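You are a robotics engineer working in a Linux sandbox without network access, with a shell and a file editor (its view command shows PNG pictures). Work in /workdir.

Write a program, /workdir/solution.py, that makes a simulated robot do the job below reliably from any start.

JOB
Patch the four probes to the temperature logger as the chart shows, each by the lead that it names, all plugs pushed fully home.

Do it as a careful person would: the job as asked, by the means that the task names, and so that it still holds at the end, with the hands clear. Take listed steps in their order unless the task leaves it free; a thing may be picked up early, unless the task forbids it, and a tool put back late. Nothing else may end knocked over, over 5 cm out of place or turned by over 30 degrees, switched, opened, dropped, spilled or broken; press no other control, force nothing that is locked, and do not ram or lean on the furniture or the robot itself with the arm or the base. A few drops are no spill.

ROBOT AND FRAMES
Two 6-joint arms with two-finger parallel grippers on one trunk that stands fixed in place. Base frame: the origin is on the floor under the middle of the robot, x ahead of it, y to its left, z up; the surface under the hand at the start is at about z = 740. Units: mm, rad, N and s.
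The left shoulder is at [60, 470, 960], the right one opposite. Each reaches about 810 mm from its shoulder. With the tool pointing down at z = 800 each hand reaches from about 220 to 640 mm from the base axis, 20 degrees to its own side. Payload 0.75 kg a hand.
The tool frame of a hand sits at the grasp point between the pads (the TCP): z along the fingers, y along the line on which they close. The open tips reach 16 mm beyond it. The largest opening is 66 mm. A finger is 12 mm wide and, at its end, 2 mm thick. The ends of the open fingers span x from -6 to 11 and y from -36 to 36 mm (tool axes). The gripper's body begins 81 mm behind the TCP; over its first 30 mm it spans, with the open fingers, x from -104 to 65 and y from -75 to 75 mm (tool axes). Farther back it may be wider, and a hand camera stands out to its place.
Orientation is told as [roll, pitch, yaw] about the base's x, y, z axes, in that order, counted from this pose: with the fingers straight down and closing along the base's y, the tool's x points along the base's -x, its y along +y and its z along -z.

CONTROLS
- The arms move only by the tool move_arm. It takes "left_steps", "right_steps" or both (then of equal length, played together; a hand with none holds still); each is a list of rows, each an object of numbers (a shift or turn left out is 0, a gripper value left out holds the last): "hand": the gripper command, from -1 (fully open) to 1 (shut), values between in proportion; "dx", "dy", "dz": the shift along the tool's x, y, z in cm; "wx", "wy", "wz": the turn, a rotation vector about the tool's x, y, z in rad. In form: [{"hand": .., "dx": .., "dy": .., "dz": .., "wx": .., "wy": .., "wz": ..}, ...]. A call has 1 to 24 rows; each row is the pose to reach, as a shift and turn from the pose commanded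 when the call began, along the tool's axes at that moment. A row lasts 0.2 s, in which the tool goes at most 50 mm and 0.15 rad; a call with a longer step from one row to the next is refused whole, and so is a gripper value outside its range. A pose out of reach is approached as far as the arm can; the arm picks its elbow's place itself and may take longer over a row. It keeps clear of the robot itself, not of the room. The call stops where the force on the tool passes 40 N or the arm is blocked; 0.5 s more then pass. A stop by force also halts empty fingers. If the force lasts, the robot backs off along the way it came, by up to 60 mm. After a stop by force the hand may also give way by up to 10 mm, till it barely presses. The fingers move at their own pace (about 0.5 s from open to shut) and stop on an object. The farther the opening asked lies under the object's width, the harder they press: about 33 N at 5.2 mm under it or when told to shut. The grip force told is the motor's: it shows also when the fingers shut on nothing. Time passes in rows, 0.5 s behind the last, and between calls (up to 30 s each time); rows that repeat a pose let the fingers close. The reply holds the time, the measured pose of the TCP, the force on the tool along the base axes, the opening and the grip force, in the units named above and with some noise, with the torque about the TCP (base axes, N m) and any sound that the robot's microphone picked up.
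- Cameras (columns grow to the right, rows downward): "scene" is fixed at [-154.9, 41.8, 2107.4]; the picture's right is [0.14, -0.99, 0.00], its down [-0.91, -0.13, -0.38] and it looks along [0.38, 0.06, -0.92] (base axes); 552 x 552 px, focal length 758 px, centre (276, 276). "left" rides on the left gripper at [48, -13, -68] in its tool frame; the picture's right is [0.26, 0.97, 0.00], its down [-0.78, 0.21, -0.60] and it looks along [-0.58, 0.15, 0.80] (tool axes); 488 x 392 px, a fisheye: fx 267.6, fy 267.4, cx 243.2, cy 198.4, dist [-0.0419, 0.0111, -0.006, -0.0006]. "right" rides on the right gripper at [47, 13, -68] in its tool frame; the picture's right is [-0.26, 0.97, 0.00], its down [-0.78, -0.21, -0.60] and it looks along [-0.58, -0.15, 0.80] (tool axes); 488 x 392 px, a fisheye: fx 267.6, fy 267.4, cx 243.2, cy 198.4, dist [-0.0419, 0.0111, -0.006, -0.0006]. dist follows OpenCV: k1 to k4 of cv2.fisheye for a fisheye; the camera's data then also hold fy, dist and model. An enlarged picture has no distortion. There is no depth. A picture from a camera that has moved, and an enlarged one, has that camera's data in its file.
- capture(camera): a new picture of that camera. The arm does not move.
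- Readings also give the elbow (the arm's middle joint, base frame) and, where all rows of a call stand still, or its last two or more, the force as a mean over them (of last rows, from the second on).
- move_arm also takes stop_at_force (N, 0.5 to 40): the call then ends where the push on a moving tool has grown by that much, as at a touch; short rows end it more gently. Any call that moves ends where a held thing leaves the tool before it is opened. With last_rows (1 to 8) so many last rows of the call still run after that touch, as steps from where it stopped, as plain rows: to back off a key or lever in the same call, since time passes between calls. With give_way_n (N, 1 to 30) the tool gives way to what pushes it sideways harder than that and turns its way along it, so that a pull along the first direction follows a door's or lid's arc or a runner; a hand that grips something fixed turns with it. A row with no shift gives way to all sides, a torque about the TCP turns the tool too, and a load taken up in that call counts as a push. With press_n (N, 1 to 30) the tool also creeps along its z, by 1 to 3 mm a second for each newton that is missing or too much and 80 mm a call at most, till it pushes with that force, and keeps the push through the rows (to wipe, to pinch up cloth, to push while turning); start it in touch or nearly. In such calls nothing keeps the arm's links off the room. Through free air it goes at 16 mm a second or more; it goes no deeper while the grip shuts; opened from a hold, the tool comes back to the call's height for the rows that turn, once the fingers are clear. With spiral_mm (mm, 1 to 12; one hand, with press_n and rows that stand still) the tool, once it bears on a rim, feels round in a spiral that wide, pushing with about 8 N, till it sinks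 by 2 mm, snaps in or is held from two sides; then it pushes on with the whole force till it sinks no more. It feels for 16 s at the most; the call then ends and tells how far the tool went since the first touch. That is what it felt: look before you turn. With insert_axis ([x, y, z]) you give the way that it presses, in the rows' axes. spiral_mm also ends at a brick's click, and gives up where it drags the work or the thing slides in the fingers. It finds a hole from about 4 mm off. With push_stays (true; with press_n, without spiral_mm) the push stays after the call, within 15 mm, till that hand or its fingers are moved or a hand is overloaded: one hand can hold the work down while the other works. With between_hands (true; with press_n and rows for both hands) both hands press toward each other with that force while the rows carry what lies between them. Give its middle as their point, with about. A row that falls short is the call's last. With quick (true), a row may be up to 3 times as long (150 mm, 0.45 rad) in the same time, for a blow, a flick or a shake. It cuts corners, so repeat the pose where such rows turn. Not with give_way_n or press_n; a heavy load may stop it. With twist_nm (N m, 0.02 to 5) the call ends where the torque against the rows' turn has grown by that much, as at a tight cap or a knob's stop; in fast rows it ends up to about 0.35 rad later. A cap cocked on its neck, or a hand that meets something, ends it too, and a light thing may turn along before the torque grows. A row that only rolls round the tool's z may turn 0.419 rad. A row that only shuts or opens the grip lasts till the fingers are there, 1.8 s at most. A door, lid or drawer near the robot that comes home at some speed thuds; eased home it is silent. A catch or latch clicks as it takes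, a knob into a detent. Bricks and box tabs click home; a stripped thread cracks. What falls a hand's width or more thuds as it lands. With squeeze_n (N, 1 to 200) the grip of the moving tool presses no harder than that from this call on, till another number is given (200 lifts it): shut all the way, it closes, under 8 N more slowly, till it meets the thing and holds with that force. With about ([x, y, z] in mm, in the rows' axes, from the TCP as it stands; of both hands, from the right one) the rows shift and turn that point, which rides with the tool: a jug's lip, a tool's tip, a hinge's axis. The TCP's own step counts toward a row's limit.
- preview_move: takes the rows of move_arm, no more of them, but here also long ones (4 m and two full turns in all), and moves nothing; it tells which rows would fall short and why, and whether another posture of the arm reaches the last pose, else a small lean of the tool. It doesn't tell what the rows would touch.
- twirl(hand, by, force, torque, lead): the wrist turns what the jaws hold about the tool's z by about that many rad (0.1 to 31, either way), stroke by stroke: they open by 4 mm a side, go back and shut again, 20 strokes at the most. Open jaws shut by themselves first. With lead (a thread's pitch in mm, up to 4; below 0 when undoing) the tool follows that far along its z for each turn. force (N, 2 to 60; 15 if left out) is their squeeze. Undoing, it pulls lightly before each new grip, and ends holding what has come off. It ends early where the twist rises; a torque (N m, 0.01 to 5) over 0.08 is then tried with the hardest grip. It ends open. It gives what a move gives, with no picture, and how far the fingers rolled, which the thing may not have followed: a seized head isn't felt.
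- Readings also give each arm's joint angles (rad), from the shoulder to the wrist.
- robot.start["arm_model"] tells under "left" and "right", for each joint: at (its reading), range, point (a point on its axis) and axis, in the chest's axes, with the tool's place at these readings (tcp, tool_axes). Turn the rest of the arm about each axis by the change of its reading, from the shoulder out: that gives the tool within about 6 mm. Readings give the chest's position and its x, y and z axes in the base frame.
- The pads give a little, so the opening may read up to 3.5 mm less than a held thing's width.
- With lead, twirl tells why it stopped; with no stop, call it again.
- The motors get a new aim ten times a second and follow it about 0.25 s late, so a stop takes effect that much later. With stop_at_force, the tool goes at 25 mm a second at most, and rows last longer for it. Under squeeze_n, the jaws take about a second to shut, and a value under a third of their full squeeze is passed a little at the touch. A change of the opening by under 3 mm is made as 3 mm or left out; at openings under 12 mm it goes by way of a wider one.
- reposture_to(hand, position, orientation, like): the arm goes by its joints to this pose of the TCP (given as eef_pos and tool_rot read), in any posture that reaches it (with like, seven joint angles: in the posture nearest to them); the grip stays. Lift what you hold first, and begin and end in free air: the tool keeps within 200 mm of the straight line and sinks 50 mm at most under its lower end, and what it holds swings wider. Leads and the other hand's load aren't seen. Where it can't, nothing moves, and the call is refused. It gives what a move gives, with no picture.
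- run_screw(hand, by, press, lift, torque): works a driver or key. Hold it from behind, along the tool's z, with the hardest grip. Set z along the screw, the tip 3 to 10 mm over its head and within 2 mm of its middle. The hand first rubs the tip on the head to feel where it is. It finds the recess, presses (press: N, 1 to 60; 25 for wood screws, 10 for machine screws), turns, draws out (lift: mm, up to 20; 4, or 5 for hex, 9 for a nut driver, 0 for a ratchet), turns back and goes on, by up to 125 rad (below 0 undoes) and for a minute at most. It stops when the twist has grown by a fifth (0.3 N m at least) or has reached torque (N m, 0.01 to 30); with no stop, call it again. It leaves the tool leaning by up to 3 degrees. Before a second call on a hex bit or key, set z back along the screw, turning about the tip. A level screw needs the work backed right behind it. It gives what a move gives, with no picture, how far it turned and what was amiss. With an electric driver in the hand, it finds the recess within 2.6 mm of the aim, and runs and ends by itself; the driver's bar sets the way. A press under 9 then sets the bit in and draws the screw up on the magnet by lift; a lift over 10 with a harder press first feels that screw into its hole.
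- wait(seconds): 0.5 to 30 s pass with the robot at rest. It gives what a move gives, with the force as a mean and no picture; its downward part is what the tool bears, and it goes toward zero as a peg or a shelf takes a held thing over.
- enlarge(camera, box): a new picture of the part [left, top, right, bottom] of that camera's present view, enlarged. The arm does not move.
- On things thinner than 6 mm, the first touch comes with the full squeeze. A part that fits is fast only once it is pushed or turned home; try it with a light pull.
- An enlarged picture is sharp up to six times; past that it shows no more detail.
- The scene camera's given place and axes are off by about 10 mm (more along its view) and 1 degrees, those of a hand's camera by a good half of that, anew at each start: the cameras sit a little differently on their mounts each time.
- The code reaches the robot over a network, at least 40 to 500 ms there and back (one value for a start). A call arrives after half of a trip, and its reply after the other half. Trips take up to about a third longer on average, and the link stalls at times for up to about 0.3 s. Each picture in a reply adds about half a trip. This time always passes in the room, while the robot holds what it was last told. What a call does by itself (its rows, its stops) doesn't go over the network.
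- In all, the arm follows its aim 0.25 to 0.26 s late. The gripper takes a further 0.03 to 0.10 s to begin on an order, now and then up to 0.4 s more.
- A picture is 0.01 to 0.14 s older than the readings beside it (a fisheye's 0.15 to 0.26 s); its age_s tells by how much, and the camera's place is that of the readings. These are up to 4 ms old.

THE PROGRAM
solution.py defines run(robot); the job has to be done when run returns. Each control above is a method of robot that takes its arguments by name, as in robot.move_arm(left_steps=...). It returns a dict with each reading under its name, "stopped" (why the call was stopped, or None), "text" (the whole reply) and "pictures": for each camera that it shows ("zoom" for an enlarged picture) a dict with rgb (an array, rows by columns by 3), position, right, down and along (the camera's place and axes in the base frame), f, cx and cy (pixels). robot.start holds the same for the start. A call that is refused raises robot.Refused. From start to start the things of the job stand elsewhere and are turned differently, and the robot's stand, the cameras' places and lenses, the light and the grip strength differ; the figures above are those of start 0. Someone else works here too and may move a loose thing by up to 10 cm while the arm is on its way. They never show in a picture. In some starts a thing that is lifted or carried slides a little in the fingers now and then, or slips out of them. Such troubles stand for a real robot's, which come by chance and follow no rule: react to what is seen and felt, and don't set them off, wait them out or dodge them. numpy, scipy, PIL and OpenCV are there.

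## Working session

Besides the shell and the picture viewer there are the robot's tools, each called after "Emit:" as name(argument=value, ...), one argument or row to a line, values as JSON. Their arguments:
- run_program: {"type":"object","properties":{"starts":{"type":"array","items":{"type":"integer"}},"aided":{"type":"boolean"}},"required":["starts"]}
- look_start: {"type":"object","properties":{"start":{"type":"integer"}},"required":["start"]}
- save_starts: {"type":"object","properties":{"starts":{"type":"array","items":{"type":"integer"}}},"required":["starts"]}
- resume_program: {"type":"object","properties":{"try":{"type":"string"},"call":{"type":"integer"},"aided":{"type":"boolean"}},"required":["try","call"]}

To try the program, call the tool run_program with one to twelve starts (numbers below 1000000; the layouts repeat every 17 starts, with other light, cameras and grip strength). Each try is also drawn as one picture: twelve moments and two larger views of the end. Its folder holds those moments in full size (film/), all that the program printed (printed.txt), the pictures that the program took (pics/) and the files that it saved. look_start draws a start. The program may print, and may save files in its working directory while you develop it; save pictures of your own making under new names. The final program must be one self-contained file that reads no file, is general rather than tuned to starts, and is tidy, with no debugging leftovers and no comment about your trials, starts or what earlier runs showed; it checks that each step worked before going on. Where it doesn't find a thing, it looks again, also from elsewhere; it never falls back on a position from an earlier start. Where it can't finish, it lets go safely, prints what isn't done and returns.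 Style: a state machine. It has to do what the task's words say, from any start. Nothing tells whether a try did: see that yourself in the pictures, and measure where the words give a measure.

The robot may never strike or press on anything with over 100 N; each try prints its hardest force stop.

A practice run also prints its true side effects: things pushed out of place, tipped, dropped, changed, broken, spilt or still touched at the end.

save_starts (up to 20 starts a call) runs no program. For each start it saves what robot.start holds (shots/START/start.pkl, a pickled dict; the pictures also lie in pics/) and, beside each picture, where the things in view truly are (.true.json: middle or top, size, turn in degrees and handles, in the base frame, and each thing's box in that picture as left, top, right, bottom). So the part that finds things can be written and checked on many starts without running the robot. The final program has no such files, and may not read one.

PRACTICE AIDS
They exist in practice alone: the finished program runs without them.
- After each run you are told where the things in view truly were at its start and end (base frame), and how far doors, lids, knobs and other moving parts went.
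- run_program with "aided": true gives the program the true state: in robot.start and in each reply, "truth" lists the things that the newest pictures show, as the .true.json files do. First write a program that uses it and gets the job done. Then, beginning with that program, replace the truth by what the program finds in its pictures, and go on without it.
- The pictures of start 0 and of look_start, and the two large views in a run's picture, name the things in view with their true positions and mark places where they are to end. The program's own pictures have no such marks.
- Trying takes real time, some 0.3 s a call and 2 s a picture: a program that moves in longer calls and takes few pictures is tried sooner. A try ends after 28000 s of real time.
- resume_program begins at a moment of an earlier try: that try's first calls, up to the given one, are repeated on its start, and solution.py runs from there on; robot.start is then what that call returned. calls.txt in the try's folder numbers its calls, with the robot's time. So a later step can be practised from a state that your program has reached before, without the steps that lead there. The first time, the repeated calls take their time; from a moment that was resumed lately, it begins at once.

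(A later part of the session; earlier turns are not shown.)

Emit:
run_program(
  starts=[1022,1023,1024,1025,1026,1027,1028,1029,1031,1032,1036,1037],
)

```text
start 1022: the program ran to its end; ended at 518 s after 442 calls; force stops 0; side effects: none; picture: runs/027_start1022/film.png
truly, at the start (base frame, mm): yellow lead middle [377.0, 152.0, 745.0]; yellow plug middle [406.0, 416.0, 747.0], turned -162.0 degrees; yellow plug middle [370.0, -110.0, 750.0], turned -15.0 degrees; red lead middle [260.0, -16.0, 743.0]; red plug middle [227.0, 252.0, 747.0], turned -152.0 degrees; red plug middle [293.0, -283.0, 747.0], turned -127.0 degrees; blue lead middle [395.0, -35.0, 743.0]; blue plug middle [458.0, 226.0, 747.0], turned -81.0 degrees; blue plug middle [331.0, -296.0, 747.0], turned -65.0 degrees; green lead middle [375.0, 152.0, 744.0]; green plug middle [331.0, 419.0, 747.0], turned 74.0 degrees; green plug middle [419.0, -114.0, 747.0], turned -121.0 degrees; patch chart middle [756.0, 220.0, 903.0], turned -85.0 degrees
truly, at the end (base frame, mm): yellow lead middle [373.0, 105.0, 762.0]; yellow plug middle [467.0, 308.0, 785.0], turned -127.0 degrees; yellow plug middle [468.0, -93.0, 785.0], turned -42.0 degrees; red lead middle [343.0, 104.0, 760.0]; red plug middle [468.0, 253.0, 785.0], turned 29.0 degrees; red plug middle [468.0, 19.0, 785.0], turned -88.0 degrees; blue lead middle [371.0, 39.0, 757.0]; blue plug middle [468.0, 197.0, 785.0], turned -141.0 degrees; blue plug middle [468.0, -149.0, 785.0], turned -3.0 degrees; green lead middle [360.0, 69.0, 761.0]; green plug middle [468.0, 141.0, 785.0], turned -140.0 degrees; green plug middle [468.0, -37.0, 785.0], turned 19.0 degrees
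chart: probe 1 - yellow - CH 3, probe 2 - red - CH 1, probe 3 - blue - CH 4, probe 4 - green - CH 2
align: the red plug for socket 1 of the logger does not line up with its socket
all eight plugs are home

start 1023: the program ran to its end; ended at 474 s after 401 calls; force stops 0; side effects: none; picture: runs/027_start1023/film.png
truly, at the start (base frame, mm): yellow lead middle [344.0, -22.0, 743.0]; yellow plug middle [349.0, 248.0, 747.0], turned -31.0 degrees; yellow plug middle [339.0, -291.0, 747.0], turned -38.0 degrees; red lead middle [302.0, 128.0, 743.0]; red plug middle [344.0, 395.0, 747.0], turned 19.0 degrees; red plug middle [260.0, -138.0, 747.0], turned -99.0 degrees; blue lead middle [406.0, 62.0, 743.0]; blue plug middle [391.0, 331.0, 747.0], turned -23.0 degrees; blue plug middle [422.0, -207.0, 747.0], turned -113.0 degrees; green lead middle [251.0, -11.0, 743.0]; green plug middle [226.0, 258.0, 747.0], turned -159.0 degrees; green plug middle [276.0, -279.0, 747.0], turned 25.0 degrees; patch chart middle [729.0, 61.0, 903.0], turned -87.0 degrees
truly, at the end (base frame, mm): yellow lead middle [375.0, 106.0, 764.0]; yellow plug middle [468.0, 309.0, 785.0], turned -127.0 degrees; yellow plug middle [467.0, -93.0, 786.0], turned 16.0 degrees; red lead middle [338.0, 150.0, 760.0]; red plug middle [468.0, 253.0, 785.0], turned -166.0 degrees; red plug middle [468.0, 19.0, 785.0], turned -90.0 degrees; blue lead middle [359.0, 17.0, 758.0]; blue plug middle [468.0, 197.0, 785.0], turned -129.0 degrees; blue plug middle [468.0, -149.0, 785.0], turned -26.0 degrees; green lead middle [333.0, 67.0, 760.0]; green plug middle [468.0, 141.0, 785.0], turned -115.0 degrees; green plug middle [468.0, -37.0, 785.0], turned 26.0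 degrees
chart: probe 1 - yellow - CH 3, probe 2 - red - CH 1, probe 3 - blue - CH 4, probe 4 - green - CH 2
align: the red plug for socket 1 of the logger does not line up with its socket
align: the green plug for socket 4 of the probe box does not line up with its socket
all eight plugs are home

start 1024: the program ran to its end; ended at 687 s after 469 calls; force stops 0; side effects: none; picture: runs/027_start1024/film.png
truly, at the start (base frame, mm): yellow lead middle [451.0, 21.0, 743.0]; yellow plug middle [448.0, 291.0, 747.0], turned -30.0 degrees; yellow plug middle [454.0, -249.0, 747.0], turned -36.0 degrees; red lead middle [305.0, -62.0, 743.0]; red plug middle [328.0, 206.0, 747.0], turned -164.0 degrees; red plug middle [281.0, -331.0, 747.0], turned -139.0 degrees; blue lead middle [411.0, 88.0, 743.0]; blue plug middle [404.0, 358.0, 747.0], turned -25.0 degrees; blue plug middle [417.0, -182.0, 747.0], turned -115.0 degrees; green lead middle [288.0, 27.0, 743.0]; green plug middle [297.0, 297.0, 747.0], turned -110.0 degrees; green plug middle [278.0, -242.0, 747.0], turned -78.0 degrees
truly, at the end (base frame, mm): yellow lead middle [375.0, 56.0, 763.0]; yellow plug middle [468.0, 259.0, 785.0], turned -90.0 degrees; yellow plug middle [468.0, -143.0, 786.0], turned 7.0 degrees; red lead middle [337.0, 99.0, 760.0]; red plug middle [468.0, 203.0, 785.0], turned -107.0 degrees; red plug middle [468.0, -31.0, 785.0], turned 78.0 degrees; blue lead middle [358.0, -32.0, 757.0]; blue plug middle [468.0, 147.0, 785.0], turned -49.0 degrees; blue plug middle [468.0, -199.0, 785.0], turned -21.0 degrees; green lead middle [334.0, 20.0, 759.0]; green plug middle [468.0, 91.0, 785.0], turned -53.0 degrees; green plug middle [468.0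, -87.0, 785.0], turned 29.0 degrees
chart: probe 1 - yellow - CH 3, probe 2 - red - CH 1, probe 3 - blue - CH 4, probe 4 - green - CH 2
align: the red plug for socket 1 of the logger does not line up with its socket
all eight plugs are home

start 1025: the program ran to its end; ended at 1101 s after 681 calls; force stops 11, the hardest at 46 N; side effects: none; picture: runs/027_start1025/film.png
truly, at the start (base frame, mm): yellow lead middle [411.0, 170.0, 743.0]; yellow plug middle [341.0, 432.0, 747.0], turned -44.0 degrees; yellow plug middle [468.0, -92.0, 747.0], turned -30.0 degrees; red lead middle [268.0, 173.0, 743.0]; red plug middle [251.0, 442.0, 747.0], turned -156.0 degrees; red plug middle [285.0, -96.0, 747.0], turned -130.0 degrees; blue lead middle [410.0, 115.0, 744.0]; blue plug middle [417.0, 380.0, 747.0], turned -110.0 degrees; blue plug middle [388.0, -151.0, 747.0], turned 174.0 degrees; green lead middle [386.0, 55.0, 744.0]; green plug middle [353.0, 322.0, 747.0], turned 14.0 degrees; green plug middle [418.0, -211.0, 747.0], turned -106.0 degrees
truly, at the end (base frame, mm): yellow lead middle [354.0, 113.0, 753.0]; yellow plug middle [467.0, 309.0, 785.0], turned -114.0 degrees; yellow plug middle [391.0, -141.0, 749.0], turned -69.0 degrees; red lead middle [347.0, 96.0, 759.0]; red plug middle [467.0, 252.0, 785.0], turned -58.0 degrees; red plug middle [467.0, 19.0, 785.0], turned -79.0 degrees; blue lead middle [363.0, 35.0, 756.0]; blue plug middle [468.0, 197.0, 785.0], turned -107.0 degrees; blue plug middle [467.0, -149.0, 786.0], turned -46.0 degrees; green lead middle [332.0, 64.0, 760.0]; green plug middle [468.0, 141.0, 785.0], turned -54.0 degrees; green plug middle [467.0, -37.0, 785.0], turned -31.0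 degrees
chart: probe 1 - yellow - CH 3, probe 2 - red - CH 1, probe 3 - blue - CH 4, probe 4 - green - CH 2
grip: a move was stopped (stopped in row 3 (right hand): the force on the tool passed its limit at 44 N (the readings are from after the stop); the commanded pose is now the measured one)
grip: a move was stopped (stopped in row 4 (right hand): the force on the tool passed its limit at 40 N (the readings are from after the stop); the commanded pose is now the measured one)
grip: a move was stopped (stopped in row 4 (right hand): the force on the tool passed its limit at 40 N (the readings are from after the stop); the commanded pose is now the measured one)
grip: the fingers did not close on the yellow plug for socket 3 of the logger alone
grip: a move was stopped (stopped in row 4 (right hand): the force on the tool passed its limit at 42 N (the readings are from after the stop); the commanded pose is now the measured one)
grip: a move was stopped (stopped in row 4 (right hand): the force on the tool passed its limit at 40 N (the readings are from after the stop); the commanded pose is now the measured one)
grip: a move was stopped (stopped in row 4 (right hand): the force on the tool passed its limit at 40 N (the readings are from after the stop); the commanded pose is now the measured one)
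grip: the yellow plug for socket 3 of the logger had to be drawn away from the box first
grip: the yellow plug for socket 3 of the logger had to be drawn away from the box first
grip: the yellow plug for socket 3 of the logger had to be drawn away from the box first
grip: the yellow plug for socket 3 of the logger had to be drawn away from the box first
grip: a move was stopped (stopped in row 3 (right hand): the force on the tool passed its limit at 46 N (the readings are from after the stop); the commanded pose is now the measured one)
grip: a move was stopped (stopped in row 3 (right hand): the force on the tool passed its limit at 40 N (the readings are from after the stop); the commanded pose is now the measured one)
grip: a move was stopped (stopped in row 3 (right hand): the force on the tool passed its limit at 44 N (the readings are from after the stop); the commanded pose is now the measured one)
not done: the yellow plug for socket 3 of the logger

start 1026: the program ran to its end; ended at 567 s after 470 calls; force stops 0; side effects: none; picture: runs/027_start1026/film.png
truly, at the start (base frame, mm): yellow lead middle [513.0, 185.0, 743.0]; yellow plug middle [527.0, 454.0, 747.0], turned -33.0 degrees; yellow plug middle [498.0, -84.0, 747.0], turned -40.0 degrees; red lead middle [361.0, 181.0, 743.0]; red plug middle [413.0, 446.0, 747.0], turned 180.0 degrees; red plug middle [309.0, -84.0, 747.0], turned -14.0 degrees; blue lead middle [374.0, 78.0, 743.0]; blue plug middle [371.0, 347.0, 747.0], turned -90.0 degrees; blue plug middle [377.0, -192.0, 747.0], turned 28.0 degrees; green lead middle [270.0, 25.0, 743.0]; green plug middle [272.0, 295.0, 747.0], turned -109.0 degrees; green plug middle [267.0, -245.0, 747.0], turned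 -77.0 degrees
truly, at the end (base frame, mm): yellow lead middle [428.0, 156.0, 762.0]; yellow plug middle [517.0, 359.0, 786.0], turned 139.0 degrees; yellow plug middle [517.0, -43.0, 786.0], turned -45.0 degrees; red lead middle [389.0, 184.0, 761.0]; red plug middle [517.0, 303.0, 786.0], turned 178.0 degrees; red plug middle [517.0, 69.0, 786.0], turned 2.0 degrees; blue lead middle [407.0, 69.0, 760.0]; blue plug middle [517.0, 247.0, 785.0], turned -119.0 degrees; blue plug middle [517.0, -99.0, 786.0], turned 13.0 degrees; green lead middle [390.0, 140.0, 761.0]; green plug middle [518.0, 191.0, 785.0], turned -146.0 degrees; green plug middle [518.0, 13.0, 785.0], turned -92.0 degrees
chart: probe 1 - yellow - CH 3, probe 2 - red - CH 1, probe 3 - blue - CH 4, probe 4 - green - CH 2
align: the green plug for socket 2 of the logger does not line up with its socket
all eight plugs are home

start 1027: the program ran to its end; ended at 606 s after 393 calls; force stops 0; side effects: none; picture: runs/027_start1027/film.png
truly, at the start (base frame, mm): yellow lead middle [350.0, 39.0, 744.0]; yellow plug middle [358.0, 308.0, 747.0], turned 45.0 degrees; yellow plug middle [347.0, -230.0, 747.0], turned -92.0 degrees; red lead middle [345.0, -55.0, 744.0]; red plug middle [396.0, 205.0, 747.0], turned 75.0 degrees; red plug middle [327.0, -323.0, 747.0], turned -68.0 degrees; blue lead middle [501.0, 30.0, 743.0]; blue plug middle [500.0, 299.0, 747.0], turned -26.0 degrees; blue plug middle [501.0, -240.0, 747.0], turned -116.0 degrees; green lead middle [412.0, -16.0, 743.0]; green plug middle [429.0, 254.0, 747.0], turned -129.0 degrees; green plug middle [394.0, -285.0, 747.0], turned -116.0 degrees
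truly, at the end (base frame, mm): yellow lead middle [430.0, 114.0, 769.0]; yellow plug middle [517.0, 308.0, 785.0], turned 50.0 degrees; yellow plug middle [517.0, -93.0, 786.0], turned -11.0 degrees; red lead middle [433.0, 68.0, 768.0]; red plug middle [518.0, 252.0, 785.0], turned 56.0 degrees; red plug middle [518.0, 19.0, 785.0], turned -90.0 degrees; blue lead middle [407.0, 19.0, 757.0]; blue plug middle [518.0, 197.0, 785.0], turned 64.0 degrees; blue plug middle [517.0, -149.0, 786.0], turned -4.0 degrees; green lead middle [391.0, 36.0, 757.0]; green plug middle [518.0, 141.0, 785.0], turned 98.0 degrees; green plug middle [517.0, -37.0, 786.0], turned 2.0 degrees
chart: probe 1 - yellow - CH 3, probe 2 - red - CH 1, probe 3 - blue - CH 4, probe 4 - green - CH 2
all eight plugs are home

start 1028: the program ran to its end; ended at 572 s after 469 calls; force stops 1, the hardest at 40 N; side effects: none; picture: runs/027_start1028/film.png
truly, at the start (base frame, mm): yellow lead middle [394.0, 99.0, 744.0]; yellow plug middle [399.0, 367.0, 747.0], turned -165.0 degrees; yellow plug middle [396.0, -168.0, 749.0], turned 6.0 degrees; red lead middle [225.0, -38.0, 743.0]; red plug middle [227.0, 232.0, 747.0], turned -160.0 degrees; red plug middle [222.0, -308.0, 747.0], turned -134.0 degrees; blue lead middle [383.0, -24.0, 744.0]; blue plug middle [367.0, 246.0, 747.0], turned 11.0 degrees; blue plug middle [403.0, -293.0, 747.0], turned -89.0 degrees; green lead middle [300.0, -58.0, 743.0]; green plug middle [275.0, 211.0, 747.0], turned -103.0 degrees; green plug middle [325.0, -326.0, 747.0], turned -71.0 degrees; patch chart middle [705.0, 80.0, 903.0], turned -88.0 degrees
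truly, at the end (base frame, mm): yellow lead middle [327.0, 54.0, 760.0]; yellow plug middle [418.0, 259.0, 785.0], turned -172.0 degrees; yellow plug middle [417.0, -143.0, 786.0], turned 10.0 degrees; red lead middle [295.0, 52.0, 762.0]; red plug middle [418.0, 203.0, 785.0], turned -102.0 degrees; red plug middle [417.0, -31.0, 786.0], turned 29.0 degrees; blue lead middle [317.0, -19.0, 758.0]; blue plug middle [418.0, 147.0, 785.0], turned 143.0 degrees; blue plug middle [417.0, -199.0, 786.0], turned 36.0 degrees; green lead middle [283.0, 16.0, 759.0]; green plug middle [418.0, 91.0, 785.0], turned -91.0 degrees; green plug middle [417.0, -87.0, 785.0], turned 35.0 degrees
chart: probe 1 - yellow - CH 3, probe 2 - red - CH 1, probe 3 - blue - CH 4, probe 4 - green - CH 2
grip: the fingers did not close on the yellow plug for socket 3 of the logger alone
all eight plugs are home

start 1029: the program ran to its end; ended at 485 s after 394 calls; force stops 0; side effects: none; picture: runs/027_start1029/film.png
truly, at the start (base frame, mm): yellow lead middle [428.0, -108.0, 744.0]; yellow plug middle [480.0, 149.0, 747.0], turned -132.0 degrees; yellow plug middle [370.0, -364.0, 747.0], turned -93.0 degrees; red lead middle [387.0, -106.0, 744.0]; red plug middle [375.0, 154.0, 747.0], turned -115.0 degrees; red plug middle [419.0, -366.0, 747.0], turned -7.0 degrees; blue lead middle [447.0, -11.0, 743.0]; blue plug middle [435.0, 259.0, 747.0], turned -31.0 degrees; blue plug middle [464.0, -280.0, 747.0], turned -44.0 degrees; green lead middle [317.0, 7.0, 743.0]; green plug middle [290.0, 276.0, 747.0], turned -114.0 degrees; green plug middle [344.0, -261.0, 747.0], turned -96.0 degrees
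truly, at the end (base frame, mm): yellow lead middle [426.0, 4.0, 759.0]; yellow plug middle [518.0, 209.0, 785.0], turned -86.0 degrees; yellow plug middle [518.0, -193.0, 786.0], turned 8.0 degrees; red lead middle [419.0, -10.0, 762.0]; red plug middle [518.0, 153.0, 785.0], turned -138.0 degrees; red plug middle [517.0, -81.0, 786.0], turned 0.0 degrees; blue lead middle [420.0, -60.0, 758.0]; blue plug middle [518.0, 97.0, 785.0], turned -53.0 degrees; blue plug middle [518.0, -249.0, 785.0], turned -140.0 degrees; green lead middle [383.0, -35.0, 759.0]; green plug middle [518.0, 41.0, 785.0], turned -65.0 degrees; green plug middle [518.0, -137.0, 785.0], turned 38.0 degrees
chart: probe 1 - yellow - CH 3, probe 2 - red - CH 1, probe 3 - blue - CH 4, probe 4 - green - CH 2
all eight plugs are home

start 1031: the program ran to its end; ended at 538 s after 477 calls; force stops 0; side effects: none; picture: runs/027_start1031/film.png
truly, at the start (base frame, mm): yellow lead middle [400.0, 233.0, 743.0]; yellow plug middle [404.0, 502.0, 747.0], turned -7.0 degrees; yellow plug middle [395.0, -37.0, 747.0], turned 18.0 degrees; red lead middle [211.0, 91.0, 743.0]; red plug middle [212.0, 360.0, 747.0], turned -160.0 degrees; red plug middle [209.0, -179.0, 747.0], turned -134.0 degrees; blue lead middle [305.0, -50.0, 744.0]; blue plug middle [383.0, 209.0, 749.0], turned -24.0 degrees; blue plug middle [251.0, -314.0, 747.0], turned 153.0 degrees; green lead middle [351.0, 147.0, 743.0]; green plug middle [381.0, 414.0, 747.0], turned 6.0 degrees; green plug middle [326.0, -121.0, 747.0], turned -119.0 degrees
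truly, at the end (base frame, mm): yellow lead middle [328.0, 106.0, 759.0]; yellow plug middle [417.0, 309.0, 785.0], turned 167.0 degrees; yellow plug middle [418.0, -93.0, 785.0], turned 70.0 degrees; red lead middle [287.0, 149.0, 762.0]; red plug middle [418.0, 253.0, 785.0], turned -154.0 degrees; red plug middle [417.0, 19.0, 786.0], turned -8.0 degrees; blue lead middle [307.0, 19.0, 759.0]; blue plug middle [418.0, 197.0, 785.0], turned -169.0 degrees; blue plug middle [418.0, -149.0, 785.0], turned -71.0 degrees; green lead middle [283.0, 66.0, 759.0]; green plug middle [418.0, 141.0, 785.0], turned 56.0 degrees; green plug middle [418.0, -37.0, 785.0], turned -154.0 degrees
chart: probe 1 - yellow - CH 3, probe 2 - red - CH 1, probe 3 - blue - CH 4, probe 4 - green - CH 2
grip: the fingers did not close on the blue plug for socket 3 of the probe box alone
all eight plugs are home

start 1032: the program ran to its end; ended at 612 s after 474 calls; force stops 0; side effects: none; picture: runs/027_start1032/film.png
truly, at the start (base frame, mm): yellow lead middle [413.0, 72.0, 743.0]; yellow plug middle [407.0, 341.0, 747.0], turned -87.0 degrees; yellow plug middle [418.0, -197.0, 747.0], turned 7.0 degrees; red lead middle [372.0, -35.0, 744.0]; red plug middle [365.0, 233.0, 747.0], turned -31.0 degrees; red plug middle [383.0, -304.0, 747.0], turned -127.0 degrees; blue lead middle [493.0, 102.0, 743.0]; blue plug middle [531.0, 369.0, 747.0], turned -34.0 degrees; blue plug middle [455.0, -165.0, 747.0], turned -124.0 degrees; green lead middle [404.0, 142.0, 743.0]; green plug middle [458.0, 406.0, 747.0], turned 83.0 degrees; green plug middle [348.0, -122.0, 747.0], turned 39.0 degrees
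truly, at the end (base frame, mm): yellow lead middle [423.0, 55.0, 764.0]; yellow plug middle [517.0, 259.0, 786.0], turned -142.0 degrees; yellow plug middle [517.0, -143.0, 785.0], turned -36.0 degrees; red lead middle [405.0, 69.0, 760.0]; red plug middle [518.0, 203.0, 785.0], turned -95.0 degrees; red plug middle [517.0, -31.0, 785.0], turned -72.0 degrees; blue lead middle [407.0, -23.0, 758.0]; blue plug middle [517.0, 147.0, 785.0], turned 167.0 degrees; blue plug middle [518.0, -199.0, 785.0], turned -18.0 degrees; green lead middle [383.0, 17.0, 761.0]; green plug middle [518.0, 91.0, 785.0], turned -153.0 degrees; green plug middle [517.0, -87.0, 786.0], turned 6.0 degrees
chart: probe 1 - yellow - CH 3, probe 2 - red - CH 1, probe 3 - blue - CH 4, probe 4 - green - CH 2
align: the blue plug for socket 4 of the logger does not line up with its socket
align: the yellow plug for socket 3 of the logger does not line up with its socket
all eight plugs are home

start 1036: the program ran to its end; ended at 649 s after 483 calls; force stops 0; side effects: none; picture: runs/027_start1036/film.png
truly, at the start (base frame, mm): yellow lead middle [460.0, 111.0, 743.0]; yellow plug middle [460.0, 377.0, 747.0], turned -59.0 degrees; yellow plug middle [471.0, -153.0, 747.0], turned -81.0 degrees; red lead middle [300.0, 51.0, 743.0]; red plug middle [232.0, 308.0, 747.0], turned -97.0 degrees; red plug middle [361.0, -207.0, 747.0], turned -91.0 degrees; blue lead middle [455.0, -31.0, 744.0]; blue plug middle [439.0, 235.0, 747.0], turned -57.0 degrees; blue plug middle [460.0, -298.0, 747.0], turned 112.0 degrees; green lead middle [286.0, 91.0, 744.0]; green plug middle [287.0, 362.0, 747.0], turned -59.0 degrees; green plug middle [289.0, -178.0,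 747.0], turned -122.0 degrees; patch chart middle [743.0, 188.0, 903.0], turned -81.0 degrees
truly, at the end (base frame, mm): yellow lead middle [373.0, 102.0, 764.0]; yellow plug middle [467.0, 308.0, 785.0], turned 146.0 degrees; yellow plug middle [467.0, -93.0, 786.0], turned -14.0 degrees; red lead middle [338.0, 130.0, 760.0]; red plug middle [468.0, 253.0, 785.0], turned 56.0 degrees; red plug middle [467.0, 19.0, 786.0], turned -67.0 degrees; blue lead middle [363.0, 26.0, 757.0]; blue plug middle [468.0, 197.0, 785.0], turned 135.0 degrees; blue plug middle [468.0, -149.0, 785.0], turned -63.0 degrees; green lead middle [344.0, 92.0, 759.0]; green plug middle [467.0, 141.0, 785.0], turned -178.0 degrees; green plug middle [467.0, -37.0, 785.0], turned -35.0 degrees
chart: probe 1 - yellow - CH 3, probe 2 - red - CH 1, probe 3 - blue - CH 4, probe 4 - green - CH 2
grip: the yellow plug for socket 3 of the logger had to be drawn away from the box first
all eight plugs are home

start 1037: the program ran to its end; ended at 661 s after 470 calls; force stops 1, the hardest at 40 N; side effects: none; picture: runs/027_start1037/film.png
truly, at the start (base frame, mm): yellow lead middle [466.0, 97.0, 744.0]; yellow plug middle [448.0, 367.0, 747.0], turned -80.0 degrees; yellow plug middle [476.0, -172.0, 747.0], turned 49.0 degrees; red lead middle [267.0, 88.0, 743.0]; red plug middle [263.0, 358.0, 747.0], turned -158.0 degrees; red plug middle [272.0, -182.0, 747.0], turned -133.0 degrees; blue lead middle [453.0, 17.0, 743.0]; blue plug middle [474.0, 284.0, 747.0], turned -24.0 degrees; blue plug middle [432.0, -250.0, 747.0], turned -84.0 degrees; green lead middle [358.0, 237.0, 743.0]; green plug middle [396.0, 504.0, 747.0], turned -116.0 degrees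; green plug middle [321.0, -30.0, 747.0], turned -84.0 degrees; patch chart middle [730.0, 271.0, 903.0], turned -83.0 degrees
truly, at the end (base frame, mm): yellow lead middle [376.0, 155.0, 759.0]; yellow plug middle [467.0, 359.0, 785.0], turned 118.0 degrees; yellow plug middle [468.0, -42.0, 785.0], turned -21.0 degrees; red lead middle [343.0, 154.0, 761.0]; red plug middle [468.0, 303.0, 785.0], turned 26.0 degrees; red plug middle [468.0, 69.0, 785.0], turned -87.0 degrees; blue lead middle [368.0, 82.0, 758.0]; blue plug middle [468.0, 247.0, 785.0], turned 135.0 degrees; blue plug middle [468.0, -99.0, 786.0], turned 6.0 degrees; green lead middle [332.0, 116.0, 761.0]; green plug middle [468.0, 191.0, 785.0], turned -138.0 degrees; green plug middle [467.0, 13.0, 786.0], turned -21.0 degrees
chart: probe 1 - yellow - CH 3, probe 2 - red - CH 1, probe 3 - blue - CH 4, probe 4 - green - CH 2
grip: the blue plug for socket 3 of the probe box had to be drawn away from the box first
grip: a move was stopped (stopped in row 3 (right hand): the force on the tool passed its limit at 40 N (the readings are from after the stop); the commanded pose is now the measured one)
all eight plugs are home
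```

```bash
cd /workdir && ls && wc -l src/*.py && cat runs/027_start1025/printed.txt | head -80
```

```text
dev
pics
runs
shots
solution.py
src
src_016
src_018
src_019
src_020
src_021
src_023
src_025
src_026
start0
v.png
    17 src/_head.py
   189 src/a_geometry.py
    70 src/b_kinematics.py
   174 src/c_models.py
   220 src/d_arm.py
   303 src/e_vision.py
    83 src/f_chart.py
   200 src/g_plan.py
   767 src/z_run.py
  2023 total
chart: probe 1 - yellow - CH 3, probe 2 - red - CH 1, probe 3 - blue - CH 4, probe 4 - green - CH 2
grip: a move was stopped (stopped in row 3 (right hand): the force on the tool passed its limit at 44 N (the readings are from after the stop); the commanded pose is now the measured one)
grip: a move was stopped (stopped in row 4 (right hand): the force on the tool passed its limit at 40 N (the readings are from after the stop); the commanded pose is now the measured one)
grip: a move was stopped (stopped in row 4 (right hand): the force on the tool passed its limit at 40 N (the readings are from after the stop); the commanded pose is now the measured one)
grip: the fingers did not close on the yellow plug for socket 3 of the logger alone
grip: a move was stopped (stopped in row 4 (right hand): the force on the tool passed its limit at 42 N (the readings are from after the stop); the commanded pose is now the measured one)
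grip: a move was stopped (stopped in row 4 (right hand): the force on the tool passed its limit at 40 N (the readings are from after the stop); the commanded pose is now the measured one)
grip: a move was stopped (stopped in row 4 (right hand): the force on the tool passed its limit at 40 N (the readings are from after the stop); the commanded pose is now the measured one)
grip: the yellow plug for socket 3 of the logger had to be drawn away from the box first
grip: the yellow plug for socket 3 of the logger had to be drawn away from the box first
grip: the yellow plug for socket 3 of the logger had to be drawn away from the box first
grip: the yellow plug for socket 3 of the logger had to be drawn away from the box first
grip: a move was stopped (stopped in row 3 (right hand): the force on the tool passed its limit at 46 N (the readings are from after the stop); the commanded pose is now the measured one)
grip: a move was stopped (stopped in row 3 (right hand): the force on the tool passed its limit at 40 N (the readings are from after the stop); the commanded pose is now the measured one)
grip: a move was stopped (stopped in row 3 (right hand): the force on the tool passed its limit at 44 N (the readings are from after the stop); the commanded pose is now the measured one)
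not done: the yellow plug for socket 3 of the logger
```

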